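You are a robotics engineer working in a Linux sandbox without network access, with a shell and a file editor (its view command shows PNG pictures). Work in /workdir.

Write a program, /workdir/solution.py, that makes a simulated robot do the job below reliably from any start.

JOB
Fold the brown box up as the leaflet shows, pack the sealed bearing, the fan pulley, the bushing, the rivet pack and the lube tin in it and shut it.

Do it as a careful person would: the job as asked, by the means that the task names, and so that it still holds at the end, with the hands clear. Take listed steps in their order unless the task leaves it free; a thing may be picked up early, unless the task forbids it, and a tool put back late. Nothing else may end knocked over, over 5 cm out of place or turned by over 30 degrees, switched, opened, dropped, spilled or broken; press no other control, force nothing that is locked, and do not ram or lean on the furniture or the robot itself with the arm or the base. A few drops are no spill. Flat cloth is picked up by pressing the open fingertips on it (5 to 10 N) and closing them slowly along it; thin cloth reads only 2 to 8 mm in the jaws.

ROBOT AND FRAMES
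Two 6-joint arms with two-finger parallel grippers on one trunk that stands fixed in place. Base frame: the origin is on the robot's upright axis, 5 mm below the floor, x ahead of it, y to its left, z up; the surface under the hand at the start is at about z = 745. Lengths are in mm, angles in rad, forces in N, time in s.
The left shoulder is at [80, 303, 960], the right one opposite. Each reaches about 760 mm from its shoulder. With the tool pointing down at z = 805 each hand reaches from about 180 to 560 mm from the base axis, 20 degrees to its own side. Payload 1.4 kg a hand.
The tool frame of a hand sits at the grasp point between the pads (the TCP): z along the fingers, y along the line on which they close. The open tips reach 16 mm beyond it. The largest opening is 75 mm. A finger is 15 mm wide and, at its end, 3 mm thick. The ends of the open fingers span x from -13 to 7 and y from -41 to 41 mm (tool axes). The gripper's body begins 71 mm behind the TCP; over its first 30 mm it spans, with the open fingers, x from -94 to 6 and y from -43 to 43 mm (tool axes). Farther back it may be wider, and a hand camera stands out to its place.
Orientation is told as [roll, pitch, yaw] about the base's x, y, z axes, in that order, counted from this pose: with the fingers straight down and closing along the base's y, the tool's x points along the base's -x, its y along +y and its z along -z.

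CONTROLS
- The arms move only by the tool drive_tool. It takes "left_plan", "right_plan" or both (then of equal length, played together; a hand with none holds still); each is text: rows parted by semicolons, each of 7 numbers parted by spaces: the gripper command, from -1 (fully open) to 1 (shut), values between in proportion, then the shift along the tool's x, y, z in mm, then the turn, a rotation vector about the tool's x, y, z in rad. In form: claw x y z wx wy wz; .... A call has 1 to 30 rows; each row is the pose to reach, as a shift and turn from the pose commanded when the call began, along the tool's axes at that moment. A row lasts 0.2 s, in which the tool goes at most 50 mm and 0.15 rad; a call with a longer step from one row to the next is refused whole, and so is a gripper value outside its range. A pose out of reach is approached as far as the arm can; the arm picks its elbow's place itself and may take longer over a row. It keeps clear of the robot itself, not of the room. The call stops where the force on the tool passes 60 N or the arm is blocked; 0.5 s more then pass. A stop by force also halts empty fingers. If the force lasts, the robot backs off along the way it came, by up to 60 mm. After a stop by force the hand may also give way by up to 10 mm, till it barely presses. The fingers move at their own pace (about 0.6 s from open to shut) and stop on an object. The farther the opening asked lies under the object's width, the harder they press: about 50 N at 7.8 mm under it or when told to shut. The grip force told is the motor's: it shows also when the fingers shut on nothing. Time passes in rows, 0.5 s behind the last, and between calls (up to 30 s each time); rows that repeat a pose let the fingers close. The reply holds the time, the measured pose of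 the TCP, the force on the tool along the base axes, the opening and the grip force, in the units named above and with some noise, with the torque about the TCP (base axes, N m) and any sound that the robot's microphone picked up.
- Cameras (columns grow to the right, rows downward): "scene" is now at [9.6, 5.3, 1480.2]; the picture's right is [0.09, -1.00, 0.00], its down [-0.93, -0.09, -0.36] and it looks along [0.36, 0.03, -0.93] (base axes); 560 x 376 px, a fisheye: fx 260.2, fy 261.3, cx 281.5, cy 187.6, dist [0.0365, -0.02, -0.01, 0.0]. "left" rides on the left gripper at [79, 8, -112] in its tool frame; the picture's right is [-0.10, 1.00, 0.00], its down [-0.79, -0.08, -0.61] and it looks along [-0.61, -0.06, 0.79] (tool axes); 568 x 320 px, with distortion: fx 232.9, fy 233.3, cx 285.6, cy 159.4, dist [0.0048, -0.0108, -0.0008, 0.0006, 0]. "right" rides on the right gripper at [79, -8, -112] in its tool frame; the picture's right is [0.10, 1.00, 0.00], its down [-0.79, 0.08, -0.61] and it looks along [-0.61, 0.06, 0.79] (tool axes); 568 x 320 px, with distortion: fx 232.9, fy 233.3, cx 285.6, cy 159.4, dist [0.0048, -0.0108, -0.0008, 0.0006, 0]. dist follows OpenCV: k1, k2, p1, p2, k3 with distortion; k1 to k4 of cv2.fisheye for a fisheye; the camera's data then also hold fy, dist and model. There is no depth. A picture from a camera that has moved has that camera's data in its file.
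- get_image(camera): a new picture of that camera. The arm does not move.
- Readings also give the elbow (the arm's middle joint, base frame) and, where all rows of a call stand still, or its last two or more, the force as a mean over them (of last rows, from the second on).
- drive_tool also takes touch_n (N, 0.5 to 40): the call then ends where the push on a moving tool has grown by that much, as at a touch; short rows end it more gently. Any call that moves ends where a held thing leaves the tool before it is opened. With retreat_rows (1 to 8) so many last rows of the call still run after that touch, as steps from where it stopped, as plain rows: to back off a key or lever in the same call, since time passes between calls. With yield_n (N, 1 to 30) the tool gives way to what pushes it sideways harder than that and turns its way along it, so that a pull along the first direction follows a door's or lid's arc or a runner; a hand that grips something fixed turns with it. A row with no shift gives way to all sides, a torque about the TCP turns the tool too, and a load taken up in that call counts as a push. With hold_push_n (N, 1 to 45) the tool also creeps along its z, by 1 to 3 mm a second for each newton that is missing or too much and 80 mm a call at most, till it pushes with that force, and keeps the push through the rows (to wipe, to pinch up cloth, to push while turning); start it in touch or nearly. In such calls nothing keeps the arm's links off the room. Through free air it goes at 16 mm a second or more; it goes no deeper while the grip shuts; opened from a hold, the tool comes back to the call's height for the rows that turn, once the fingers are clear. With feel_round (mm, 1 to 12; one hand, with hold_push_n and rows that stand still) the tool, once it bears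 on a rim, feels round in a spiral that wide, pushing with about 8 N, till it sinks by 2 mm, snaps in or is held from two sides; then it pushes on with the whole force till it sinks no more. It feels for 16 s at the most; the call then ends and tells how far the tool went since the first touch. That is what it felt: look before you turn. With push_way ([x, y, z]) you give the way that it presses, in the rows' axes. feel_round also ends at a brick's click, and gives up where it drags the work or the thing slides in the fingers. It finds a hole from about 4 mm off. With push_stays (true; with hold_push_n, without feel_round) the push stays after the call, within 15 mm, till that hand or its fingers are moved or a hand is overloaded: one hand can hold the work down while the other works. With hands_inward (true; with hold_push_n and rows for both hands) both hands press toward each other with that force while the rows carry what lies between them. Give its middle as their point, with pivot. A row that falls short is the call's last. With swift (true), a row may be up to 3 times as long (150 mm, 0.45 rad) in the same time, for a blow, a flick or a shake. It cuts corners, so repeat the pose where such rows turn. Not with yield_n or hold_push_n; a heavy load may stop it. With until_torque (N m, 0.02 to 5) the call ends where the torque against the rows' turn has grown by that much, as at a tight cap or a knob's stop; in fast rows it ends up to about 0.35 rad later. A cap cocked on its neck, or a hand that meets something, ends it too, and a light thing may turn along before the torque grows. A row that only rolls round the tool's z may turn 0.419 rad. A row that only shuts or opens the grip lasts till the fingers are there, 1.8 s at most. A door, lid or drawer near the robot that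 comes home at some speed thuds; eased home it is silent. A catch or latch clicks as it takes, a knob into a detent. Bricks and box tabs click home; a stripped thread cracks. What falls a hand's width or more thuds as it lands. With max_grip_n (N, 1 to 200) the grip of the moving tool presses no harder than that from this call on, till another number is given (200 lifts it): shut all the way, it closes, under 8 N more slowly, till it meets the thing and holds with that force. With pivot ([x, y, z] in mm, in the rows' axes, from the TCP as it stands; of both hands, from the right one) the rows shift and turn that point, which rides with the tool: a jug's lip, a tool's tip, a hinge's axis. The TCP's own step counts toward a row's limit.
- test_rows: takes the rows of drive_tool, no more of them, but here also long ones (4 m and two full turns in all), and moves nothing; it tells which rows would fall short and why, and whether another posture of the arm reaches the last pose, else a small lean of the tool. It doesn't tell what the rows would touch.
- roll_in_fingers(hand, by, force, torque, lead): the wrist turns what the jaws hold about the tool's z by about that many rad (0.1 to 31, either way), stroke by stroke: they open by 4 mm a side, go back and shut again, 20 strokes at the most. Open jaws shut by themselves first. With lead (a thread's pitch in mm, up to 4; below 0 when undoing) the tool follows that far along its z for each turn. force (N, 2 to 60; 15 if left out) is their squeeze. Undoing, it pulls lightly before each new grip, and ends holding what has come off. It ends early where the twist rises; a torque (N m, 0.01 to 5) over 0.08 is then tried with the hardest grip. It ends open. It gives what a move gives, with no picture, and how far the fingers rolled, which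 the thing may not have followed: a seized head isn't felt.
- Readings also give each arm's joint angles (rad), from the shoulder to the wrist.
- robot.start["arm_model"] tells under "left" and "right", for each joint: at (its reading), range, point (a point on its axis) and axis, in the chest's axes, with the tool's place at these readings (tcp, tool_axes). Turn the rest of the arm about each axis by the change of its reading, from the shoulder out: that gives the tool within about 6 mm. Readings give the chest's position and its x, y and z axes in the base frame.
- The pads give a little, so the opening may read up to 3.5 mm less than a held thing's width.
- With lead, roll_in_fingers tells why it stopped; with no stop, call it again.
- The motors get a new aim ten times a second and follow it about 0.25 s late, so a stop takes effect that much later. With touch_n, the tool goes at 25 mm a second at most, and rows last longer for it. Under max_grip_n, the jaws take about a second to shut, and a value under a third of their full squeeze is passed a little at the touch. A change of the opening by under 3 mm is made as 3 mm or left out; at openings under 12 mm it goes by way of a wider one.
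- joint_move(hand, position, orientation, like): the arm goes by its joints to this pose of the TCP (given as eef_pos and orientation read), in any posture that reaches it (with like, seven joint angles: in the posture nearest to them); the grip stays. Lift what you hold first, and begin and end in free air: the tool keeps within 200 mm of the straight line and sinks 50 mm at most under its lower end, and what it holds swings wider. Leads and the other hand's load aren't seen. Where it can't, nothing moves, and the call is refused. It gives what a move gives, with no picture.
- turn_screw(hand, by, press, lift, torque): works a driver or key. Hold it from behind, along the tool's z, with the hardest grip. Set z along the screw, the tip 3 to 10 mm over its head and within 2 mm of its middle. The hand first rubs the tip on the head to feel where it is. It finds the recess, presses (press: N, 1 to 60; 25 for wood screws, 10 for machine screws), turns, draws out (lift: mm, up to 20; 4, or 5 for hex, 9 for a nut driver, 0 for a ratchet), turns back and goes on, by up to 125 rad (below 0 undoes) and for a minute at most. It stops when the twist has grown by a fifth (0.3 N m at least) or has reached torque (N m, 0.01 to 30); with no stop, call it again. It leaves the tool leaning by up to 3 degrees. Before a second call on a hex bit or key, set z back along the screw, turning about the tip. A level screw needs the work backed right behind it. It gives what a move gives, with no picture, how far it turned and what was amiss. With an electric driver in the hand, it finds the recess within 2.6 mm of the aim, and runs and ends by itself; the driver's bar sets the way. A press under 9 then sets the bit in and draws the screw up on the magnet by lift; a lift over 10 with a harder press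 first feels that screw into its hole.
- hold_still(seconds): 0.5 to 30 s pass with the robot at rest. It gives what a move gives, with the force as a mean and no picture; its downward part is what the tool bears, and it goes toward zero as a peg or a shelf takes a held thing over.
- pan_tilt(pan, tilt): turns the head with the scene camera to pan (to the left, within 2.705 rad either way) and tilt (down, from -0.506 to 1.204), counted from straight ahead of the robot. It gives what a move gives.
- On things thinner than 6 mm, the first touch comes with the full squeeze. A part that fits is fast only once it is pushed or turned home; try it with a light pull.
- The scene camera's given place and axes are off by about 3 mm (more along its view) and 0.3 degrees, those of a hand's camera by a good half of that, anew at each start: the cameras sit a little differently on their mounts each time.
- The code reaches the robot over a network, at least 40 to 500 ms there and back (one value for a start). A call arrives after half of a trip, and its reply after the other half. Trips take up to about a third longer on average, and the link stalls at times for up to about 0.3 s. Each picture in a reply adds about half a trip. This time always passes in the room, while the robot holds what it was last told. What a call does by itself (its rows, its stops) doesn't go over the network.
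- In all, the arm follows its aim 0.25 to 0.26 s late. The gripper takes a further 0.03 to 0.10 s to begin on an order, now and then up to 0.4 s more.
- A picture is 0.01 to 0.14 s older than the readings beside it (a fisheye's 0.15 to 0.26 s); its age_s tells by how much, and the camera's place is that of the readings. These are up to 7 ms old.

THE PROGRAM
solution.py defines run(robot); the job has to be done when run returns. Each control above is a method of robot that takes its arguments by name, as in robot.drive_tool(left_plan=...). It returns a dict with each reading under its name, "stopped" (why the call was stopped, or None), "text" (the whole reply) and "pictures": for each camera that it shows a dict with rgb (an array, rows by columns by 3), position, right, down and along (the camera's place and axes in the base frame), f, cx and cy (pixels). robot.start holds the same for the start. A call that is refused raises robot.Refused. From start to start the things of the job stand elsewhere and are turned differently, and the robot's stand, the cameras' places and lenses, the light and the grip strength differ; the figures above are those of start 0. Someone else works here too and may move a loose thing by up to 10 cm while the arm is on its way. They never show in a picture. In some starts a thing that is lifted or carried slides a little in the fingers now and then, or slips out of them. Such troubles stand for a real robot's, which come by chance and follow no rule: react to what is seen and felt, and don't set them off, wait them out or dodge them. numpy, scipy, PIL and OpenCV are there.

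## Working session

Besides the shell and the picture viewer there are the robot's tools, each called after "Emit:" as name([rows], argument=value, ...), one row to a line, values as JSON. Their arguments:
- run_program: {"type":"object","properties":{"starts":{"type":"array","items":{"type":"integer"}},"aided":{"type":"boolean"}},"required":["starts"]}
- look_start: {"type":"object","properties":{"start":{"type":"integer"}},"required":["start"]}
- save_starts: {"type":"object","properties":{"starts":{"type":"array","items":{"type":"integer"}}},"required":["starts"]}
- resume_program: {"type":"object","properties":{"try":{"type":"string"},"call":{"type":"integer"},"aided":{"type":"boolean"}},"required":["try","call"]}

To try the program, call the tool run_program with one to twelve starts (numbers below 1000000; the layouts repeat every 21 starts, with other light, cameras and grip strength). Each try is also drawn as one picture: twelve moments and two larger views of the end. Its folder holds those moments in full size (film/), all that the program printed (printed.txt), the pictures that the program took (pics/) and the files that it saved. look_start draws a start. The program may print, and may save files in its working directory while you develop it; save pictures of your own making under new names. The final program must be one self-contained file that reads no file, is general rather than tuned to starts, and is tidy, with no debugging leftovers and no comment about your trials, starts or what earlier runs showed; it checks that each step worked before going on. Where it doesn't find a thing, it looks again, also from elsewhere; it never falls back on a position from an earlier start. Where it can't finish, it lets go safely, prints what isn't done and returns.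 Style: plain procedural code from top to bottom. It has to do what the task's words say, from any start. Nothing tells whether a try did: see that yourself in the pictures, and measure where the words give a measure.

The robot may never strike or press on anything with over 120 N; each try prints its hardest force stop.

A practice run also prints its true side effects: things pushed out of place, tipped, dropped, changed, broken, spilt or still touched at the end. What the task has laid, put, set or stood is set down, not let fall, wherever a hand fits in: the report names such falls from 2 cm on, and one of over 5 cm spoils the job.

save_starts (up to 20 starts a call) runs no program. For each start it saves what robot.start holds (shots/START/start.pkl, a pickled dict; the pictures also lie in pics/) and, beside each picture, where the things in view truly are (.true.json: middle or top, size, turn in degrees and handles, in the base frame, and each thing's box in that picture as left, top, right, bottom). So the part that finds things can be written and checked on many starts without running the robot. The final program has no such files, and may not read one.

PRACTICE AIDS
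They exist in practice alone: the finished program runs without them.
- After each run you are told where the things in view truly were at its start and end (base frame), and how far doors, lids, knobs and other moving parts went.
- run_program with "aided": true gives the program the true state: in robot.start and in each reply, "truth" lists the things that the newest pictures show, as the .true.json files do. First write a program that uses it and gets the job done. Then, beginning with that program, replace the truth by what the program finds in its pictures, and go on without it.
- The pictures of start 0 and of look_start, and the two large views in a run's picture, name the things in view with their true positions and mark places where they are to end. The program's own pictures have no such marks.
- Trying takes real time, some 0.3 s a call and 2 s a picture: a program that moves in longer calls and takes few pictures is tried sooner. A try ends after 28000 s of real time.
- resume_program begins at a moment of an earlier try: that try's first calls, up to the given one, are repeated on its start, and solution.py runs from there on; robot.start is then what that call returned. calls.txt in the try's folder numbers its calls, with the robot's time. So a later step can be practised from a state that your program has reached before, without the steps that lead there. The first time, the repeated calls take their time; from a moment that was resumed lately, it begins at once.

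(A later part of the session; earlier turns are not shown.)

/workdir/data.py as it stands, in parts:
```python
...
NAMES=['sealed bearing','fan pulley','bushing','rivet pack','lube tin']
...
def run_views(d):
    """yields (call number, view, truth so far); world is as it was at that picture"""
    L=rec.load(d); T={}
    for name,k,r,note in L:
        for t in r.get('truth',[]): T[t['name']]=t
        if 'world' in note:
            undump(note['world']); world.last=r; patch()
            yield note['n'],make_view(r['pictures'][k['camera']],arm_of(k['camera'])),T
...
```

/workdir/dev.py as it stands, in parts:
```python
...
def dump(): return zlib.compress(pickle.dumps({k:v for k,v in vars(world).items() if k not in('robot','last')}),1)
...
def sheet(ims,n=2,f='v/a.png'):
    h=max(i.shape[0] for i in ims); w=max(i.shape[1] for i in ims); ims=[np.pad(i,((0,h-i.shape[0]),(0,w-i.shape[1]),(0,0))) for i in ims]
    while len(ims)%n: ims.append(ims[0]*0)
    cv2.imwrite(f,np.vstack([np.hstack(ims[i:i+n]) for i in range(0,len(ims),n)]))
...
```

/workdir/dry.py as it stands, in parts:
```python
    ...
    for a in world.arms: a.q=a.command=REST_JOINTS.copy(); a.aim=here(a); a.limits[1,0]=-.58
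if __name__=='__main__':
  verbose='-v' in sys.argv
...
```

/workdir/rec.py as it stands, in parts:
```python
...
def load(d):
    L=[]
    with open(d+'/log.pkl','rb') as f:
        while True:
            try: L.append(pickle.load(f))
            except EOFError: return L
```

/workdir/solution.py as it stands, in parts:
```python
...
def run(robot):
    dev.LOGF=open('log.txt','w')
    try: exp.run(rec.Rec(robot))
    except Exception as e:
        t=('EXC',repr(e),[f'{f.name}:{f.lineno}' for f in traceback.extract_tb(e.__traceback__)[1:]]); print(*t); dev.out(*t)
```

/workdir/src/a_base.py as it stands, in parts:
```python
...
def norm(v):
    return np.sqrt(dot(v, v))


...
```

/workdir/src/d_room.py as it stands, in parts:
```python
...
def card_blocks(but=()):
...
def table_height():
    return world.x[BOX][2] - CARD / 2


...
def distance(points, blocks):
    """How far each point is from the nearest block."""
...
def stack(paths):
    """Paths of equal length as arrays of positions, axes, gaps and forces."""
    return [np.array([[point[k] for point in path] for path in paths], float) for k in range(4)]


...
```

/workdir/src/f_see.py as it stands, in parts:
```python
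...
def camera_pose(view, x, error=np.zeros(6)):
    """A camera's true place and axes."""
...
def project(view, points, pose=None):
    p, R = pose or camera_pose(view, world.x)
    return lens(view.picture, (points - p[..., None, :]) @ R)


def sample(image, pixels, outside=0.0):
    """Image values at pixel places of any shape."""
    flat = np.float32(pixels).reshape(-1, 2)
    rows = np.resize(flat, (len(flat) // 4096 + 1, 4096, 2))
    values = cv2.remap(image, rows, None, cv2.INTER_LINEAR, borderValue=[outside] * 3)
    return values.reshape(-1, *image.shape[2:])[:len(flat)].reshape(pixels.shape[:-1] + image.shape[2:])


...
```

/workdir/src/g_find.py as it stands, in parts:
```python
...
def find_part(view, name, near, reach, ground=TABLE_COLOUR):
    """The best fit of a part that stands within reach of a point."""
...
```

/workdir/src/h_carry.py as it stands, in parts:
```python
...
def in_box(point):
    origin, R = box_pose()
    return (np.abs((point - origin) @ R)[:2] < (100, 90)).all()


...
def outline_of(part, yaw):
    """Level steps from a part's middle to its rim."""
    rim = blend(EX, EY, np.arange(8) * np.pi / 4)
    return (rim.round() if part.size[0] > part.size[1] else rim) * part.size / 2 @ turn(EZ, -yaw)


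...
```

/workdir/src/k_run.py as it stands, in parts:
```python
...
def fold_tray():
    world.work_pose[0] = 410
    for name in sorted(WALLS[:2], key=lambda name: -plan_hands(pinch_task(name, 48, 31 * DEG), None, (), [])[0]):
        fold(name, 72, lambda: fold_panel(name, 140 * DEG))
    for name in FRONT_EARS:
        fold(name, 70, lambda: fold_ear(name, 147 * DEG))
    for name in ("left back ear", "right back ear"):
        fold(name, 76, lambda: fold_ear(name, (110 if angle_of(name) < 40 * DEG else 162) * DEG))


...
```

```bash
cd /workdir && grep -v "^ pinch\|^short\|^ edge\|^cal\|^ press\|^ down" runs/066_start49/log.txt | cut -c1-160
```

```text
blank 0.62
leaflet 0.85 [606. -200.] table -8 200 704 -600 1232
leaflet 0.80 [614. -204.] table -8 200 712 -608 1248
saw fan pulley [473. -404.] 0.89
saw rivet pack [345. 194.] 0.83
saw lube tin [466. 325.] 0.79
saw bushing [199. -458.] 0.82
saw sealed bearing [282. -390.] 0.69
## 71 fold the left side t182
plan fold the left side r [0.0,1.0,0.2] [] 0.96
L74 0.97 @455,-91,-21 err0,-3,2,0
L85 0.95 Ls7(4)
L96 0.96 Ls21
L105 0.95 Ls30
L114 0.92 Ls44(52)
L123 0.93 Ls61(65)
L133 0.94 Ls83
## 137 fold the right side t315
slide [410. -120. -3.]
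carry 39.76654653634273 4.17
park rivet pack l [344.8 194.5 734.6 6.2 0.3] [375. 425. 734.6 3.7 0.3]
see rivet pack 0.86 [1. 1.] 37.0 err [1. -2.]
 at tip -208,238,1 F -1,-1,2 Lbe=-1 Lfe=0 Ls=81
width 36.1
 put tip -255,446,0 F 0,0,3 
see rivet pack 0.80 [-0.5 -2. ] 37.0 err [-0. -2.]
choose slide the box l [0.0,0.0,-1.0,0.2] 0.99
L161 0.94 @417,-115,-3
plan fold the right side r [25.0,-1.0,0.2] [] 0.36
L175 0.94 Rs5(2)
L186 0.94 Rs9(6)
L197 0.93 Rs5 @413,-115,-3
L208 0.93 Rs21
L217 0.92 Rs34(31)
L226 0.90 Rs53(58)
## 230 fold the right side t523
plan fold the right side r [25.0,-1.0,0.2] [] 0.41
L243 0.91 Rs83(80)
## 247 fold the left front ear t565
plan fold the left front ear r [-1.0,0.0,-2.6] [-50.0,200.0,0.0,0.3] 1.0
 ear tip -82,-56,24 F 3,0,-1 Lfe=139 Ls=79
L260 0.91 Ls78 Lfe85(82)
## 266 fold the right front ear t618
plan fold the right front ear r [1.0,0.0,-2.6] [-50.0,200.0,0.0,0.3] 1.0
 ear tip 81,-55,28 F 1,3,-3 B=-2 Lid=2 Rfe=145 Rs=83 box=(409,-111,735,-4,0)
L279 0.93 Rs80 Rfe84
## 285 fold the left back ear t673
plan fold the left back ear r [-1.0,0.0,-2.6] [50.0,280.0,3.1,-0.3] 0.45
L290 0.96 @409,-115,-4
 ear tip -67,79,27 F 2,4,-1 Lbe=103 Lid=0 Ls=85 Rfe=83 Rs=79
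L297 0.93 Ls82 Lbe59
## 303 fold the left back ear t722
plan fold the left back ear l [-1.0,0.0,-2.6] [50.0,-155.0,0.0,-0.3] 0.76
 ear tip -86,52,22 F 4,-5,-2 B=0 Lbe=151 Lfe=81 Ls=80
L315 0.92 Ls76 Lbe89
## 321 fold the right back ear t772
slide [385. -80. -3.]
choose slide the box r [0.0,0.0,1.0,0.2] 0.99
L331 0.94 @385,-86,-4
plan fold the right back ear l [1.0,0.1,-2.1] [-50.0,-155.0,0.0,-0.3] 0.5
 ear tip 62,83,23 F -3,1,2 Lbe=90 Rbe=98 Rs=86 box=(383,-82,734,-5,0)
L343 0.89 Rbe57
## 349 fold the right back ear t845
slide [385. -120. -3.]
choose slide the box r [0.0,0.0,1.0,0.2] 0.99
L359 0.95 @386,-119,-3
plan fold the right back ear r [1.0,0.1,-1.0] [-50.0,280.0,0.0,0.6] 0.66
 ear tip 87,45,24 F 1,0,1 Ls=78 Rbe=154 Rs=83 box=(384,-116,734,-3,0)
L371 0.94 Rbe91
## 377 lift the inner wall t919
slide [435. -120. -3.]
choose slide the box r [0.0,0.0,1.0,0.2] 0.99
L387 0.94 Ls76(82) @428,-114,1
plan lift the inner wall r [0.0,-1.0,0.2] [] 0.99
L401 0.94 I5
## 405 lift the inner wall t978
plan lift the inner wall r [0.0,-1.0,0.2] [] 0.99
L419 0.94 I11(7)
## 423 lift the inner wall t1014
plan lift the inner wall r [0.0,-1.0,0.2] [] 0.99
L437 0.92 T0(4) I22(13) err1,-7,2,0
## 441 fold the front wall t1048
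plan raise the front wall r [0.0,-1.0,0.2] [-30.0,50.0,0.5,0.6] 0.86
L446 0.91 @427,-120,0
 under tip 1,-179,1 F 2,-1,-2 
 clamp 2.3 tip 0,-161,24 F -1,1,0 F=2 I=30 T=14
0.9 F=28 I=22 T=12 | 0.9 F=54 I=16 T=9 | 0.9 F=80 I=9 Lfe=87 Ls=80 Rfe=87 T=5
L458 0.91 F48(45)
## 464 lock the inner wall t1103
slide [410. -120. -3.]
choose slide the box r [0.0,0.0,1.0,0.2] 0.99
L474 0.90 Ls76 @413,-121,-3
plan roll the inner wall over r [55.0,-1.0,0.0] [0.0,115.0,1.0,0.3] 0.69
 squeeze tip [-49. 15. 52.] rail [31. 9. 133.] gap 0.0 41.1 F [-2. -2. 31.] [93.6,46.8,38.7,81.1] (412.0,-115.0,734.0,-3.0,0)
L494 0.93 F49(54) T24(27) I46(36) err2,-3,2,0
## 494 lock the inner wall t1181
plan roll the inner wall over r [55.0,-1.0,0.0] [0.0,115.0,1.0,0.3] 0.68
CUT stopped in row 3 (right hand): the held thing left the tool; the commanded pose is now the measured one []
 squeeze tip [-47. 2. 13.] rail [31. 2. 96.] gap 8.4 52.9 F [-3. -1. 5.] [90.5,60.0,119.5,87.8] (412.0,-115.0,734.0,-3.0,0)
 tight tip [-51. 0. 23.] rail [57. 2. 60.] gap 8.4 59.9 F [-6. -2. 9.] [90.5,60.0,119.5,88.0] (413.0,-116.0,734.0,-3.0,0)
HEARD heard: click,click
L521 0.92 Ls89 Rs90 Lfe90 Rfe90 F89 T82 I98
## 521 fold the left wing t1251
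plan fold the left wing l [0.0,-1.0,0.2] [] 0.77
L536 0.92 Lw6
L547 0.92 Lw26
L556 0.89 Lw49(54)
L566 0.87 Lw92(89)
## 570 fold the right wing t1356
plan fold the right wing l [-25.0,1.0,0.0] [] 0.72
L584 0.85 Rw16(1)
L611 0.88 Rw6(0)
L622 0.85 Rw16(5)
## 635 fold the right wing t1490
plan fold the right wing l [-25.0,1.0,0.0] [] 0.73
L647 0.85 Rw6
L658 0.82 Rw27 err-2,-1,2,-1
L667 0.86 Rw54
L677 0.85 Rw90
L681 0.92 err4,-4,2,1
## 681 fold the flap t1592
plan fold the flap l [0.0,1.0,0.2] [] 0.99
L695 0.91 Fl26(23)
L704 0.90 Fl46(51)
L713 0.90 Fl59
## 717 lift the lid t1668
slide [435. -120. -13.]
choose slide the box r [0.0,0.0,1.0,0.2] 0.99
L727 0.95 @436,-117,-12
plan lift the lid l [0.0,1.0,0.7] [0.0,0.0,2.6,0.6] 0.56
L741 0.93 B23
## 747 raise the back wall t1747
slide [435. -120. -3.]
choose slide the box l [0.0,0.0,-1.0,0.2] 0.99
L757 0.89 @439,-117,-2
carry 39.76654653634273 4.17
park lube tin l [465.5 325. 734.6 0. 0.3] [525. 475. 734.6 2.6 0.3]
see lube tin 0.82 [1. 2.5] 46.0 err [0. -2.]
 at tip 8,455,1 F 1,0,2 B=22 F=90 Fl=58 I=100 Ls=91 box=(437,-114,734,-3,0)
width 47.5
 put tip 55,589,1 F -3,-2,6 
see lube tin 0.62 [-1. -1.] 46.0 err [1. -4.]
plan raise the back wall l [0.0,-0.5,-0.2] [0.0,-40.0,3.1,0.6] -0.04
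L775 0.81 @438,-110,-3 err1,4,2,0
L786 0.93 B34 Lid16(8) @440,-119,-3 err3,-6,2,0
## 786 pack the bushing t1916
carry 90.12822876800647 3.33
pack bushing r [199. -458. 734.6 6. -0.2] [446.8 -110.6 737.6 3.7 -0.2]
CUT right hand out of reach,approached as far as the arm can ["row 17 (row 17: the arm would meet the robot's body; short by 15.0 mm and 0.105 rad)"]
see bushing 0.86 [1.5 -1. ] 38.0 err [2. -8.]
 at tip -206,-361,2 F -1,-2,10 B=42 Lid=8
width 36.5
 put tip 26,-10,2 F 1,0,5 
see bushing 0.08 [-1.5 -25.5] 35.0 err [-20. -5.]
saw bushing [467. -134.] 0.66
## 805 pack the lube tin t1962
carry 172.6820153166525 3.3
pack lube tin l [522. 473. 734.6 1.6 0.6] [393.8 -151.4 737.6 6. 0.6]
see lube tin 0.59 [-1. 2.] 46.0 err [-2. -3.]
 at tip 45,601,3 F 0,0,2 
width 47.5
 put tip -43,-30,9 F 0,0,4 
see lube tin 0.84 [-1.5 -4. ] 46.0 err [0. -7.]
## 821 pack the rivet pack t2013
carry 89.98568114558248 3.29
pack rivet pack l [374.5 422. 734.6 3.7 0.1] [392.9 -71. 737.6 0. 0.1]
see rivet pack 0.81 [0. 0.5] 37.0 err [-0. -2.]
 at tip -91,532,2 F 1,0,2 
width 36.1
 put tip -53,57,7 F -1,1,10 
see rivet pack 0.74 [-1.5 1. ] 37.0 err [2. -5.]
## 838 pack the fan pulley t2065
carry 90.96231625624785 3.87
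pack fan pulley r [473. -404. 734.6 0. 0.4] [487.3 -68.9 737.6 2.6 0.4]
see fan pulley 0.84 [0. -2.5] 52.0 err [3. -8.]
 at tip 46,-280,0 F 0,1,3 
width 50.2
 put tip 37,43,1 F -1,-1,6 
see fan pulley 0.36 [-3.5 -4.5] 52.0 err [4. -1.]
TROUBLE not found: fan pulley
L879 0.96 Ls84(91) Rfe87 Rbe88 I101 Lw87 Rw87(90)
## 904 end t2220
```

```bash
cd /workdir && cat src/g_find.py; cat mont.py data.py rec.py; grep "saw\|leaflet" runs/066_start43/log.txt
```

```text
# ---------------------------------------------------------------- finding the blank and the furniture

def level_grid(middle, half, step):
    """Points of a level rectangle, with x along the rows."""
    counts = np.ceil(np.broadcast_to(half, 2) / step)
    x, y = np.meshgrid(*[step * np.arange(-n, n + 1) for n in counts], indexing="ij")
    return middle + np.stack([x, y, 0 * x], -1)


def correlate(image, kernel):
    return cv2.filter2D(np.float32(image), -1, np.float32(kernel), borderType=cv2.BORDER_CONSTANT)


def best_match(grid, evidence, pattern, yaws):
    """The score, place and yaw at which a square pattern, drawn at the grid's scale, fits best."""
    found, size = [], len(pattern)
    for yaw in yaws:
        turning = cv2.getRotationMatrix2D((size // 2, size // 2), yaw / DEG, 1)
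        score = correlate(evidence, cv2.warpAffine(np.float32(pattern), turning, (size, size)))
        found.append((score.max() / np.abs(pattern).sum(), grid.reshape(-1, 3)[score.argmax()], yaw))
    return max(found, key=lambda item: item[0])


def on_blank(points):
    """Which of these points of the box frame lie over the flat blank."""
    inside = np.zeros(points.shape[:-1], bool)
    for item in PANELS.values():
        outward = cross(np.roll(item.outline, -1, 0) - item.outline, EZ)
        inside |= (points @ outward.T <= dot(item.outline, outward)).all(-1)
    return inside


def room_map(views):
    """The table's level as the head sees it: a grid, its warmth and redness, and where these are known."""
    grid = level_grid(vec(550, 0, world.x[BOX][2]), vec(550, 1100), 4)
    total = sum(sample(np.dstack([view.warmth, view.colour[..., 0], 1 + 0 * view.warmth])
                       * ((view.hidden == 0) & (view.colour.max(-1) > 8))[..., None], project(view, grid))
                for view in views)
    warmth, red, _ = np.moveaxis(total / np.maximum(total[..., 2:], 0.5), -1, 0)
    return grid, warmth, red, total[..., 2] > 0.5


def find_blank(grid, warmth, _, seen):
    shape = np.float32(on_blank(level_grid(80 * EY, 330, 4)))
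    evidence = card_votes(warmth) * seen
    score, middle, yaw = best_match(grid, evidence, shape - cv2.GaussianBlur(shape, (0, 0), 3),
                                    np.arange(-90, 270, 2) * DEG)
    log("blank %.2f" % score)  # DEV
    if score > 0.38:
        world.x[BOX] = *(middle - 80 * blend(EY, -EX, yaw)), yaw
    return score > 0.38


def best_span(positions, votes):
    """The total, the start and the end of the stretch of positions that has the most votes."""
    totals, edges = np.histogram(positions, np.arange(-1600, 1600, 8), weights=votes)
    totals = np.r_[0, np.cumsum(totals - 0.5)]
    end = np.argmax(totals - np.minimum.accumulate(totals))
    start = np.argmin(totals[:end + 1])
    return totals[end] - totals[start], edges[start], edges[end]


def find_furniture(grid, warmth, red, seen):
    """Find the table by the colour around the blank, and the leaflet that stands on it."""
    origin, R = box_pose()
    light = red / np.median(red[seen & (np.abs(warmth) < 0.03)])
    bare = (warmth < 0.07) & (light > 0.33) & (light < 1.4) | on_blank((grid - origin) @ R)
    pale = ~bare & (light > 1)

    x, y, _ = np.moveaxis(level_grid(0, 260, 4), -1, 0)
    pattern = (np.abs(y) < 210) * (x >= 0) * (x < 70) * 2.0 - (np.abs(y) < 250) * (x > -24) * (x < 70)
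    score, foot, yaw = best_match(grid, (1.0 * pale - bare) * seen, pattern - pattern.sum() / np.abs(pattern).sum()
                                  * np.abs(pattern), np.arange(-70, 71, 2) * DEG)
    R = turn(EZ, yaw)
    world.leaflet = [block(foot + R @ vec(87, 0, 125), (153, 222, 3), R @ turn(EY, -55 * DEG)),
                     block(foot + R @ vec(140, 0, 50), (70, 215, 50), R)] if score > 0.65 else []

    front = seen & ~(pale & (np.abs((grid - foot) @ R[:, 1]) < 300) & ((grid - foot) @ R[:, 0] > -10))
    points, votes, fits = grid[front], np.where(bare[front], 1.0, -1.0), []
    for yaw in np.arange(-60, 61) * DEG:
        x, y, _ = (points @ turn(EZ, yaw)).T
        middle = origin @ turn(EZ, yaw)
        _, right, left = best_span(y, votes * (np.abs(x - middle[0]) < 150))
        _, near, far = best_span(x, votes * (y > right) * (y < left))
        total, right, left = best_span(y, votes * (x > near) * (x < far))
        fits.append((total * (left - right > far - near), yaw, near, far, right, left))
    _, yaw, near, far, right, left = max(fits)
    log("leaflet %.2f" % score, foot[:2], "table", round(yaw / DEG), near, far - near, right, left - right)  # DEV
    R = turn(EZ, yaw)
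    world.table = block(R @ vec((near + far) / 2, (right + left) / 2, table_height()),
                        ((far - near) / 2, (left - right) / 2, 0.1), R)
    walls = [block(R @ vec(500, end, 1000), (1500, 200, 1000), R) for end in (right - 210, left + 210)]
    world.walls = [wall for wall in walls
                   if all(clearance(arm, REST_JOINTS, 75.0, [wall]) > 20 for arm in world.arms)]


# ---------------------------------------------------------------- finding the parts

TABLE_COLOUR, CARD_COLOUR = (105, 120, 140), (150, 115, 75)
# Each part's size, the colour of its sides, the discs or rectangles on its top, and the least score of a match.
PARTS = {
    "sealed bearing": (vec(52, 52, 16), (75, 75, 78), [(52, (140, 138, 140)), (40, (55, 52, 50)),
                                                       (27, (140, 138, 140)), (15, (30, 30, 34))], 0.56),
    "fan pulley": (vec(56, 56, 16), (36, 35, 36), [(56, (46, 43, 43)), (9, (13, 12, 13))], 0.7),
    "bushing": (vec(38, 38, 17), (95, 72, 36), [(38, (146, 113, 58)), (18, (38, 35, 30))], 0.6),
    "rivet pack": (vec(62, 40, 21), (120, 40, 38), [((62, 40), (175, 65, 60)), ((48, 24), (203, 201, 202))], 0.55),
    "lube tin": (vec(50, 50, 20), (50, 72, 108), [(50, (95, 125, 167)), ((35, 17), (190, 190, 194))], 0.63)}


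def features(colour):
    """Brightness and two hues, in which light and colour cast are mere offsets."""
    return np.float32(np.log(colour) @ vec((0.17, 1, 0.7), (0.17, 0, -1.4), (0.17, -1, 0.7)))


def part_pattern(name, yaw, scale, step, slant, ground):
    """How a part looks at the level of its top, seen at a slant, and which pixels belong to it."""
    size, side, layers, _ = PARTS[name]
    grid = level_grid(0, size[0] / 2 + 16 + size[2] * norm(slant), step)[..., :2]
    image, nearest = np.zeros(grid.shape[:2] + (3,)) + ground, np.inf
    for depth, shape, colour in [(depth, layers[0][0], side) for depth in (1, 0.66, 0.33)] \
            + [(0, *layer) for layer in layers]:
        points = (grid - depth * size[2] * slant) @ turn(EZ, yaw)[:2, :2] / scale
        outside = norm(points) - shape / 2 if np.isscalar(shape) else (np.abs(points) - vec(*shape) / 2).max(-1)
        image += np.clip(0.5 - outside / step, 0, 1)[..., None] * (colour - image)
        nearest = np.minimum(nearest, outside)
    return features(cv2.GaussianBlur(image, (0, 0), 1.2)), nearest < 8


def match_part(view, name, grid, yaws, scales, slant, ground):
    """For each point of a grid, how well a part fits there, and the yaw and scale at which it does."""
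    step, pixels = norm(grid[0, 1] - grid[0, 0]), project(view, grid)
    image, hidden = features(sample(view.colour, pixels, 4)), sample(view.hidden, pixels, 1)
    options, scores = list(product(yaws, scales)), []
    for yaw, scale in options:
        pattern, area = part_pattern(name, yaw, scale, step, slant, ground)
        weights, pattern = area / area.sum(), pattern - pattern[area].mean(0)
        mean, own = correlate(image, weights), dot(pattern, pattern)[area].mean()
        spread = correlate(dot(image, image), weights) - dot(mean, mean)
        shared = sum(correlate(image[..., k], weights * pattern[..., k]) for k in range(3))
        scores.append(2 * shared / (spread + own))
    return np.max(scores, 0) * (correlate(hidden, weights) < 0.3), vec(*options)[np.argmax(scores, 0)]


def yaws_of(name, count):
    return [0.0] if np.isscalar(PARTS[name][2][-1][0]) else np.arange(count) * np.pi / count


def find_part(view, name, near, reach, ground=TABLE_COLOUR):
    """The best fit of a part that stands within reach of a point."""
    size = PARTS[name][0]
    top, camera = near + size[2] * EZ, camera_pose(view, world.x)[0]
    fine = np.clip(0.7 * norm(camera - top) / view.picture["f"], 1, 2.5)
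    yaws, scales = yaws_of(name, 9), [1]
    for step, half in ((2.5, reach), (fine, 5)):
        slant = np.clip((camera - top)[:2] / (camera - near)[2], -1.5, 1.5)
        grid = level_grid(top, half + 65, step)
        scores, options = match_part(view, name, grid, yaws, scales, slant, ground)
        best = np.unravel_index(np.argmax(scores - (norm(grid - top) > half)), scores.shape)
        top, (yaw, scale) = grid[best], options[best]
        yaws, scales = yaw + vec(-12, -6, 0, 6, 12) * DEG if len(yaws) > 1 else yaws, (0.93, 1, 1.07)
    return SimpleNamespace(name=name, centre=top - size[2] / 2 * EZ, size=size * [scale, scale, 1], yaw=yaw,
                           score=scores[best])


def scan_table(view, names):
    """Look for these parts all over the table, and note where they are."""
    grid = level_grid(vec(480, 0, table_height() + 18), vec(440, 900), 3)
    free = (off_table(grid) < 40) & (sample(covered(view, world.leaflet), project(view, grid)) == 0)
    matches = []
    for name in names:
        scores = match_part(view, name, grid, yaws_of(name, 4), [1], np.zeros(2), TABLE_COLOUR)[0] * free
        for _ in range(3):
            spot = grid.reshape(-1, 3)[scores.argmax()]
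            if scores.max() > 0.3:
                matches.append(find_part(view, name, spot - 18 * EZ, 14))
            scores *= norm(grid - spot) > 35
        if name not in world.parts:
            matches.append(find_part(view, name, box_point(0, 0, CARD / 2), 110, CARD_COLOUR))
    settled = {name: part for name, part in world.parts.items() if name not in names}
    for part in sorted(matches, key=lambda part: -part.score):
        taken = list(settled.values()) + [mistake for mistake in world.mistakes if mistake.name == part.name]
        if part.name not in settled and part.score > PARTS[part.name][3] \
                and all(norm(part.centre - item.centre) > 30 for item in taken):
            if part.name not in world.parts or norm(part.centre - world.parts[part.name].centre) > 12: log("saw", part.name, part.centre[:2].round(), "%.2f" % part.score)  # DEV
            settled[part.name] = part
    world.parts.update(settled)


import sys,cv2,glob,numpy as np
d=sys.argv[1]
if not d.startswith('runs'): d=sorted(glob.glob(f'runs/{d}*'))[-1]
sel=sys.argv[2:]; fs=sorted(glob.glob(d+'/pics/*.png'),key=lambda f:int(f.split('/')[-1].split('_')[0]))
if sel and ':' in sel[0]:
    a=[int(v) if v else None for v in sel[0].split(':')]
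    fs=[f for f in fs if len(sel)<2 or sel[1] in f.split('/')[-1]][slice(*a)]
elif sel: fs=[f for f in fs if str(int(f.split('/')[-1].split('_')[0])) in sel]
ims=[]
for f in fs:
    im=cv2.imread(f)
    im=cv2.resize(im[70:250,120:440],(568,320),interpolation=cv2.INTER_CUBIC) if 'scene' in f else im[::-1,::-1].copy()
    cv2.putText(im,f.split('/')[-1][:-4],(4,16),0,.5,(0,255,255),1); ims.append(im)
n=3 if len(ims)>4 else 2
while len(ims)%n: ims.append(ims[0]*0)
cv2.imwrite('v/a.png',np.vstack([np.hstack(ims[i:i+n]) for i in range(0,len(ims),n)]))
"""offline data: views with truth"""
from dev import *
import rec,json,copy
NAMES=['sealed bearing','fan pulley','bushing','rivet pack','lube tin']
class Bot:
    def __init__(s,start): s.start=start; s.n=0
def arm_of(cam): return {a.hand:a for a in world.arms}.get(cam)
def shot(i):
    st=pickle.load(open(f'{D}/shots/{i}/start.pkl','rb')); begin(Bot(st)); T={}
    for c in('scene','left','right'):
        for t in json.load(open(f'{D}/shots/{i}/pics/000_{c}.true.json'))['things']: T[t['name']]=t
    return [make_view(st['pictures'][c],arm_of(c)) for c in('scene','left','right')],T
SHOTS=list(range(21))+list(range(100,108))+[5008,77009]
def run_views(d):
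    """yields (call number, view, truth so far); world is as it was at that picture"""
    L=rec.load(d); T={}
    for name,k,r,note in L:
        for t in r.get('truth',[]): T[t['name']]=t
        if 'world' in note:
            undump(note['world']); world.last=r; patch()
            yield note['n'],make_view(r['pictures'][k['camera']],arm_of(k['camera'])),T
def layout(i):
    """world set up from the truth of a saved start"""
    V,T=shot(i); b=T['brown box']; world.x[BOX]=*b['centre'],b['yaw']*DEG
    find_furniture(*room_map(V[:1]))
    world.parts={n:SimpleNamespace(name=n,centre=vec(*T[n]['centre']),size=PARTS[n][0],yaw=T[n]['yaw']*DEG,packed=False) for n in NAMES if n in T}
    for a in world.arms: a.q=a.command=REST_JOINTS.copy()
    return T
import pickle,time
class Rec:
    def __init__(s,robot):
        s.r=robot; s.start=robot.start; s.Refused=robot.Refused; s.f=open('log.pkl','wb'); s.note={}; s.n=0; s.t=0
        pickle.dump(('start',{},robot.start,{}),s.f)
    def __getattr__(s,name):
        fn=getattr(s.r,name)
        def g(**k):
            t=time.time(); r=fn(**k); s.n+=1; s.t=r.get('time',s.t)
            pickle.dump((name,k,r,dict(s.note,wall=time.time()-t,n=s.n)),s.f); s.f.flush(); s.note={}
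            return r
        return g
def load(d):
    L=[]
    with open(d+'/log.pkl','rb') as f:
        while True:
            try: L.append(pickle.load(f))
            except EOFError: return L
leaflet 0.90 [646. -116.] table -2 200 704 -720 1224
leaflet 0.89 [654. -116.] table -2 200 720 -728 1240
saw rivet pack [490. 329.] 0.79
saw lube tin [320. 202.] 0.75
saw sealed bearing [648. -410.] 0.75
saw bushing [298. -419.] 0.81
saw fan pulley [218. -196.] 0.77
saw bushing [299. -410.] 0.74
saw bushing [414. 108.] 0.70
```

```bash
cd /workdir && cat > t1.py <<'E'
from data import *
ims=[]
for run,ns in(('066_start43',range(608,626)),('066_start49',list(range(797,801))+list(range(846,851)))):
    for n,v,T in run_views('runs/'+run):
        if n in ns:
            im=v.picture['rgb'][...,::-1].copy()
            if v.arm: im=im[::-1,::-1].copy()
            cv2.putText(im,f'{run[-2:]} {n}',(4,16),0,.5,(0,255,255),1); ims.append(im); print(n,v.arm and v.arm.hand,T['sealed bearing']['centre'])
sheet(ims[:9],3)
E
python t1.py
```

```text
610 right [652.0, -416.0, 740.0]
612 None [652.0, -416.0, 740.0]
613 None [652.0, -416.0, 740.0]
614 left [652.0, -416.0, 740.0]
615 right [652.0, -416.0, 740.0]
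617 right [702.0, -388.0, 740.0]
618 right [705.0, -386.0, 740.0]
622 None [705.0, -386.0, 740.0]
623 left [705.0, -386.0, 740.0]
624 right [705.0, -386.0, 740.0]
625 None [705.0, -386.0, 740.0]
799 right [279.0, -386.0, 741.0]
850 right [279.0, -386.0, 741.0]
```

View /workdir/v/a.png

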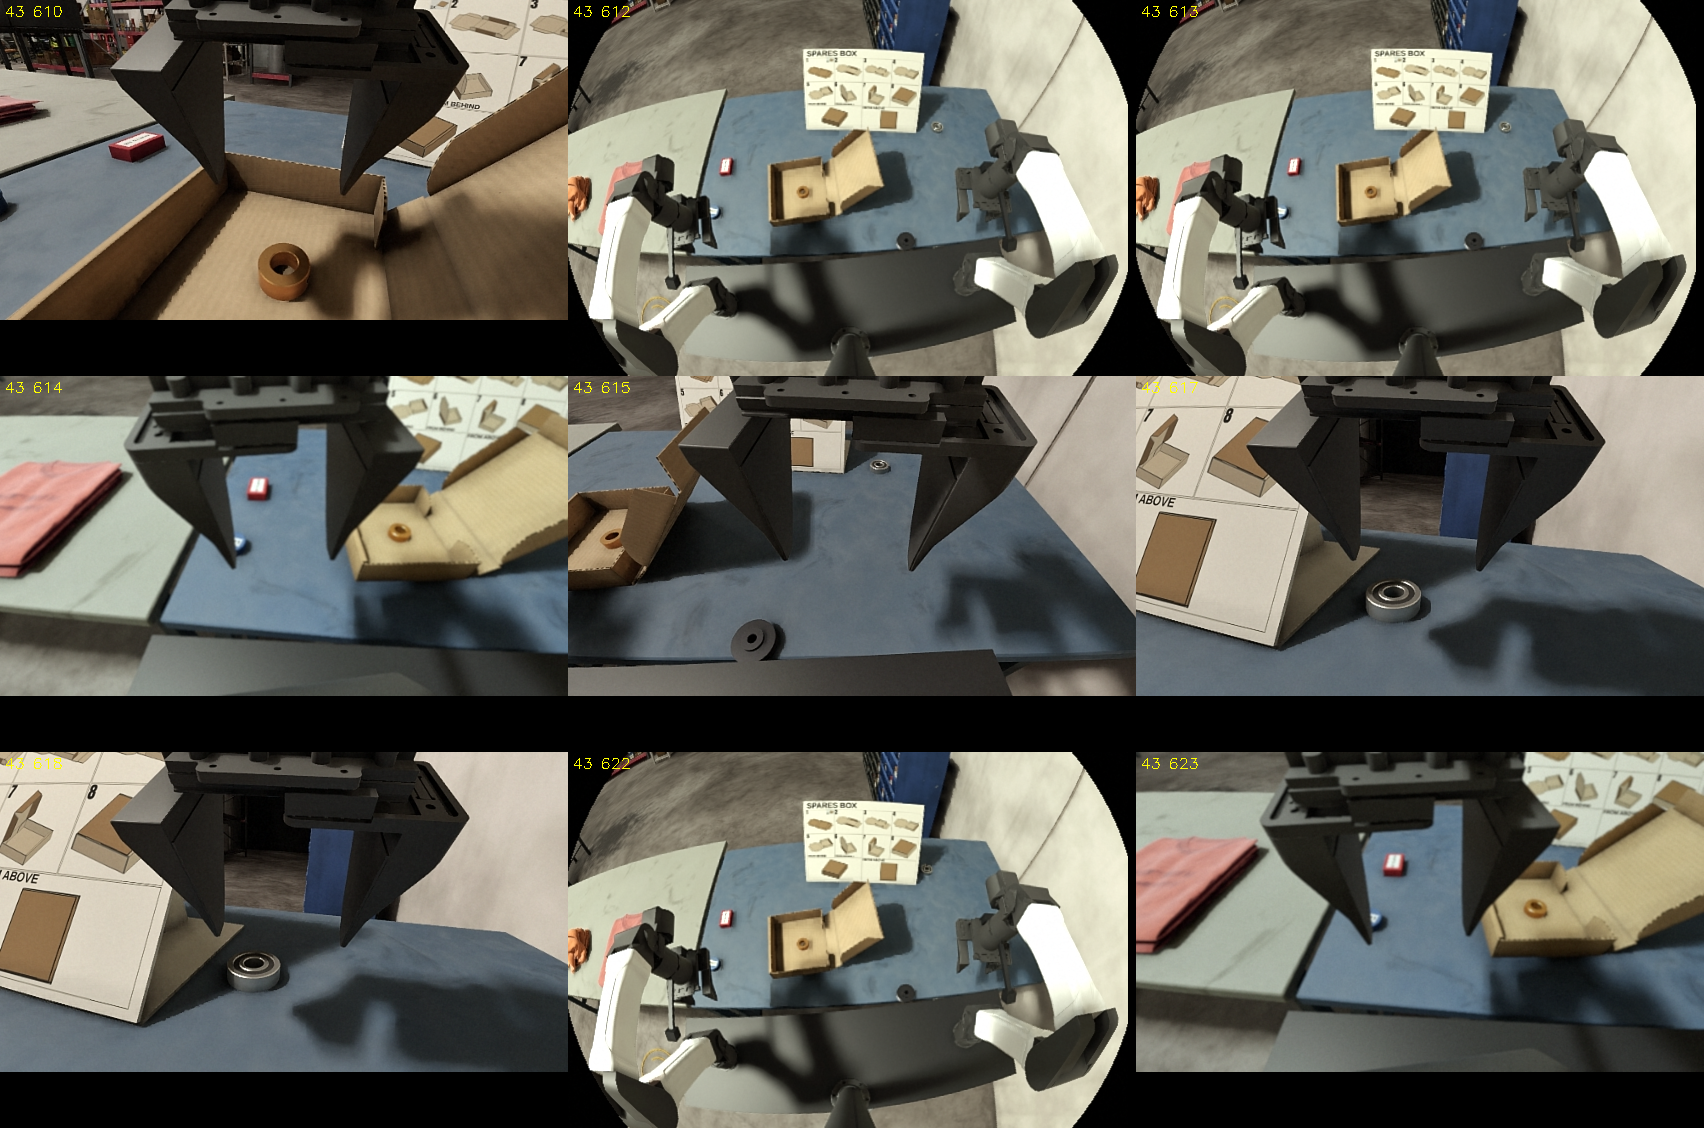

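```bash
cd /workdir && sed -n 1,110p src/f_see.py; du -sh runs; ls runs | awk -F_ '{print $1}' | uniq | tr '\n' ' '; for d in runs/04[0-9]* runs/05* runs/06*; do echo -n "$(basename $d):$(ls $d/pics | wc -l) "; done
```

```text
# ---------------------------------------------------------------- cameras

# Corners of a finger (y counted from its pad) and of the gripper's body, in the tool frame.
FINGER_CORNERS = vec((7, 0, 16), (7, 3.5, 16), (-7, 0, 16), (-7, 3.5, 16), (-57, 0, -32), (-57, 19, -32),
                     (7, 13, -15), (7, 0, -60), (7, 29, -60), (-90, 0, -62), (-90, 30, -62))
TIP_CORNERS = vec((5.4, 0.6, 16), (5.4, 3, 16), (-5, 0.6, 16), (6.5, 0.6, -4), (6.5, 8, -4), (-25, 0.6, -4))
BODY_CORNERS = vec(*product((6, -94), (-44, 44), (-69, -100)))
VIEW_SPREAD = vec(0.4, 0.4, 0.4, 1e-3, 1e-3, 1e-3)      # what the model misses of a single view


def camera_axes(picture):
    return Rotation.from_matrix(np.array([picture[k] for k in ("right", "down", "along")]).T).as_matrix()


def make_view(picture, arm=None):
    """A picture with what is needed to read it: the camera's joints, and where the robot is in the way."""
    colour = cv2.GaussianBlur(picture["rgb"].astype(np.float32), (0, 0), 0.6) + 4
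    view = SimpleNamespace(
        picture=picture, arm=arm, colour=colour, position=np.array(picture["position"]),
        axes=camera_axes(picture), gripper=np.zeros(colour.shape[:2], np.float32),
        warmth=(colour[..., 0] - colour[..., 2]) / (colour[..., 0] + colour[..., 2]))
    if arm:
        R = view.axes @ arm.camera[1].T
        view.q = solve_joints(arm, view.position - R @ arm.camera[0], R)
        view.torque = joint_loads(arm, view.q)[0] + STIFFNESS * (arm.command - view.q)
        view.gap = arm.read_gap
        finger = FINGER_CORNERS + EY * view.gap / 2
        for corners in (finger, finger * [1, -1, 1], BODY_CORNERS):
            pixels = lens(picture, (corners - arm.camera[0]) @ arm.camera[1])
            cv2.fillConvexPoly(view.gripper, cv2.convexHull(np.int32(pixels)), 1)
        view.gripper = cv2.dilate(view.gripper, np.ones((11, 11)))
    arms = [ball for item in world.arms if item is not arm for ball in arm_blocks(item, margin=7)]
    view.hidden = np.maximum(view.gripper, covered(view, arms + [PLINTH]))
    view.over_table = (covered(view, [world.table]) > view.hidden) & (covered(view, world.leaflet) == 0)
    bare, camera = view.warmth[view.over_table & (covered(view, card_blocks()) == 0)], arm or world
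    if len(bare) > 3000:
        camera.table_warmth = np.median(bare[bare < np.percentile(bare, 10) + 0.08])
    view.warmth -= camera.table_warmth
    return view


def card_votes(warmth):
    """1 for the card's colour and -1 for the table's, from how much warmer than the table it is."""
    return np.clip((warmth - 0.15) / 0.08, -1, 1)


def covered(view, blocks):
    """The pixels whose rays meet any of these blocks."""
    picture, (height, width) = view.picture, view.warmth.shape
    pixels = np.stack(np.meshgrid(np.arange(1.5, width, 4), np.arange(1.5, height, 4)), -1)
    flat = (pixels - [picture["cx"], picture["cy"]]) / [picture["f"], picture["fy"]]
    angles = np.linspace(0, 1.4, 50)
    angle = np.interp(norm(flat), (lens(picture, blend(EZ, EX, angles))[:, 0] - picture["cx"]) / picture["f"], angles)
    origin, R = camera_pose(view, world.x)
    rays = blend(R[:, 2], unit(flat) @ R[:, :2].T, angle)
    met = np.zeros(angle.shape, bool)
    for item in blocks:
        offset, axes = item[:3] - origin, item[7:].reshape(3, 3)
        if item[3:6].any():
            local = rays @ axes + 1e-9
            middle, half = offset @ axes / local, (item[3:6] + item[6]) / np.abs(local)
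            met |= np.maximum((middle - half).max(-1), 0) < (middle + half).min(-1)
        else:
            met |= rays @ offset > np.sqrt(max(offset @ offset - item[6] ** 2, 0))
    return np.float32(cv2.resize(np.float32(met), (width, height)) > 0.5)


def take_view(arm=None):
    name = arm.hand if arm else "scene"
    world.robot.note = snapshot()  # DEV
    return make_view(call("get_image", camera=name)["pictures"][name], arm)


def lens(picture, local):
    """Pixels of points given in a camera's axes."""
    k = picture["dist"]
    if picture["model"] == "fisheye":
        radius = np.maximum(norm(local[..., :2]), 1e-9)
        angle = np.arctan2(radius, local[..., 2])
        flat = local[..., :2] * (angle * np.polyval([*k[::-1], 1], angle ** 2) / radius)[..., None]
    else:
        flat = local[..., :2] / np.maximum(local[..., 2], 0.05 * norm(local))[..., None]
        square, skew = np.minimum(dot(flat, flat), 2.5)[..., None], vec(k[3], k[2])
        flat = flat * (np.polyval([k[4], k[1], k[0], 1], square) + 2 * dot(flat, skew)[..., None]) \
            + square * skew
    return flat * [picture["f"], picture["fy"]] + [picture["cx"], picture["cy"]]


def camera_pose(view, x, error=np.zeros(6)):
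    """A camera's true place and axes."""
    if view.arm:
        cal = x[..., view.arm.cal]
        p, R, _ = true_chain(view.arm, view.q + joint_error(cal, view.torque), cal)
        p, R, error = p + R @ view.arm.camera[0], R @ view.arm.camera[1], error + cal[..., MOUNT]
    else:
        p, R, error = view.position, view.axes, error + x[..., HEAD]
    return p + apply(R, error[..., :3]), R @ rot(error[..., 3:])


def project(view, points, pose=None):
    p, R = pose or camera_pose(view, world.x)
    return lens(view.picture, (points - p[..., None, :]) @ R)


def sample(image, pixels, outside=0.0):
    """Image values at pixel places of any shape."""
    flat = np.float32(pixels).reshape(-1, 2)
    rows = np.resize(flat, (len(flat) // 4096 + 1, 4096, 2))
    values = cv2.remap(image, rows, None, cv2.INTER_LINEAR, borderValue=[outside] * 3)
    return values.reshape(-1, *image.shape[2:])[:len(flat)].reshape(pixels.shape[:-1] + image.shape[2:])
8.4G	runs
004 005 006 007 008 009 010 011 013 014 015 016 017 018 019 020 021 022 023 024 025 026 027 028 029 030 031 032 033 034 035 036 037 038 039 040 041 042 043 044 045 046 047 048 049 050 051 052 053 054 055 056 057 058 059 060 061 062 063 064 065 066 040_start18:48 041_start18:42 042_start18:44 043_start18:44 044_start18:44 045_start18:42 046_start21:14 046_start22:14 046_start23:14 046_start24:14 046_start25:14 046_start26:14 046_start27:14 046_start28:14 046_start29:14 046_start30:14 046_start31:14 047_start40:64 048_start34:60 049_start39:294 049_start43:136 049_start45:450 049_start49:430 050_start49:24 051_start49:30 052_start49:4 053_start49:30 054_start49:30 055_start39:6 056_start39:10 057_start39:10 058_start39:6 059_start39:6 060_start39:12 061_start39:12 062_start39:12 063_start39:8 064_start39:12 065_start39:12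 066_start32:454 066_start33:158 066_start39:454 066_start43:418 066_start49:564 
```

```bash
cd /workdir && cat > mkparts.py <<'E'
"""dataset of part sightings -> parts.pkl"""
from data import *
import sys
S=[]
for d in sorted(sum([glob.glob(f'runs/{a}*') for a in sys.argv[1:]],[])):
    last={}
    try:
      for n,v,T in run_views(d):
        if not hasattr(world,'work_pose'): continue
        pose=camera_pose(v,world.x); items=[]
        for t in world.last.get('truth',[]):
            if t['name'] not in NAMES: continue
            c=vec(*t['centre']); c[2]=table_height()+PARTS[t['name']][0][2]/2+3*in_box(c)
            px=project(v,c+outline_of(SimpleNamespace(size=PARTS[t['name']][0]),0))
            if sample(v.hidden,px,1).mean()>.2 or ((c-pose[0])@pose[1])[2]<0.4*norm(c-pose[0]): continue
            ray=np.linspace(c+8*EZ,pose[0],200)
            if distance(ray[1:],card_blocks()).min()<0.5: continue
            key=(t['name'],v.arm and v.arm.hand); sig=np.r_[c,pose[0]/3,world.x[POSE][:2]/4]
            if any(norm(sig-s)<15 for s in last.get(key,[])): continue
            last.setdefault(key,[]).append(sig)
            items.append(dict(name=t['name'],c=c,yaw=t['yaw']*DEG,size=t.get('size'),box=bool(in_box(c))))
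        if items: S.append(dict(run=d[5:],n=n,picture=v.picture,pose=pose,hidden=np.packbits(v.hidden>0),cam=v.arm.hand if v.arm else 'scene',items=items,others=[vec(*T[k]['centre']) for k in NAMES if k in T]))
    except Exception as e: print(d,repr(e))
pickle.dump(S,open('parts.pkl','wb'))
import collections
print(collections.Counter((i['name'],s['cam']=='scene',i['box']) for s in S for i in s['items']))
E
time python mkparts.py 046 047 048 049 066
```

```text
Counter({('sealed bearing', False, False): 118, ('fan pulley', False, False): 113, ('rivet pack', False, False): 111, ('lube tin', False, False): 87, ('bushing', False, False): 85, ('rivet pack', True, False): 33, ('fan pulley', True, False): 29, ('sealed bearing', True, False): 26, ('lube tin', True, False): 26, ('bushing', False, True): 24, ('rivet pack', False, True): 18, ('bushing', True, False): 17, ('lube tin', False, True): 16, ('fan pulley', False, True): 11, ('sealed bearing', False, True): 6, ('bushing', True, True): 5, ('lube tin', True, True): 4, ('rivet pack', True, True): 4, ('fan pulley', True, True): 4, ('sealed bearing', True, True): 3})
real	1m7.971s
user	1m6.943s
sys	0m2.665s
```

```bash
cd /workdir && cat > evparts.py <<'E'
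import dev,sys
from dev import *
dev.camera_pose=lambda v,x,e=None:v.pose
world.x=None
def views():
    for s in pickle.load(open(D+'/parts.pkl','rb')):
        rgb=s['picture']['rgb']
        yield s,SimpleNamespace(picture=s['picture'],pose=s['pose'],arm=s['cam']!='scene',colour=cv2.GaussianBlur(rgb.astype(np.float32),(0,0),.6)+4,hidden=np.float32(np.unpackbits(s['hidden'])[:rgb.size//3].reshape(rgb.shape[:2])))
def crop(v,c,txt='',k=80):
    px=project(v,c[None],v.pose)[0]; r=45*v.picture['f']/((c-v.pose[0])@v.pose[1][:,2] if v.arm else norm(c-v.pose[0]))
    g=np.linspace(-r,r,k)*(-1 if v.arm else 1); im=np.uint8(sample(np.float32(v.picture['rgb'][...,::-1]),px+np.stack(np.meshgrid(g,g),-1))).copy()
    cv2.putText(im,txt,(1,10),0,.38,(0,255,255),1); return im
if __name__=='__main__':
    R=[]
    for s,v in views():
        for i in s['items']:
            base=i['c']-PARTS[i['name']][0][2]/2*EZ; d=norm(base-v.pose[0]); sl=norm((v.pose[0]-base)[:2])/(v.pose[0]-base)[2]
            if v.arm and d>330: continue
            f=dev.find_part(v,i['name'],base,14,CARD_COLOUR if i['box'] else TABLE_COLOUR)
            R.append((i['name'],v.arm,i['box'],f.score,norm((f.centre-i['c'])[:2]),sl,crop(v,i['c'],'%.2f %d %.1f'%(f.score,norm((f.centre-i['c'])[:2]),sl))))
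    ims=[]
    for n in PARTS:
        for a in(1,0):
            r=sorted([x for x in R if x[0]==n and x[1]==a],key=lambda x:x[3])
            print(n,a,len(r),np.percentile([x[3]*100 for x in r],[0,10,25,50]),'err',np.percentile([x[4] for x in r],[50,90,100]))
            r=r[:20 if a else 0]; ims+=[x[6] for x in r]+[np.zeros((80,80,3),np.uint8)]*(20*a-len(r))
    sheet(ims,20)
E
time python evparts.py
```

```text
sealed bearing 1 27 [14.4 38.  47.1 65.4] err [ 4.7 13.2 17.5]
sealed bearing 0 29 [37.3 55.3 66.7 74.6] err [ 5.6 12.5 15.2]
fan pulley 1 29 [36.1 56.2 62.  72.2] err [ 7.   9.3 16. ]
fan pulley 0 33 [57.3 66.9 76.2 89.3] err [ 3.5  7.1 10. ]
bushing 1 27 [15.9 20.3 27.3 75.1] err [ 6.4 10.6 16.6]
bushing 0 22 [37.1 45.9 81.8 85.5] err [5.6 6.8 7.1]
rivet pack 1 24 [33.4 59.3 74.3 79.5] err [3.4 7.4 8.6]
rivet pack 0 37 [65.6 72.  79.7 83.3] err [ 5.6 10.6 17.7]
lube tin 1 24 [49.5 54.7 60.  73.1] err [3.8 7.4 9.9]
lube tin 0 30 [67.6 73.6 76.2 78.5] err [ 5.6  7.9 17.3]
real	0m34.586s
user	0m34.065s
sys	0m0.288s
```

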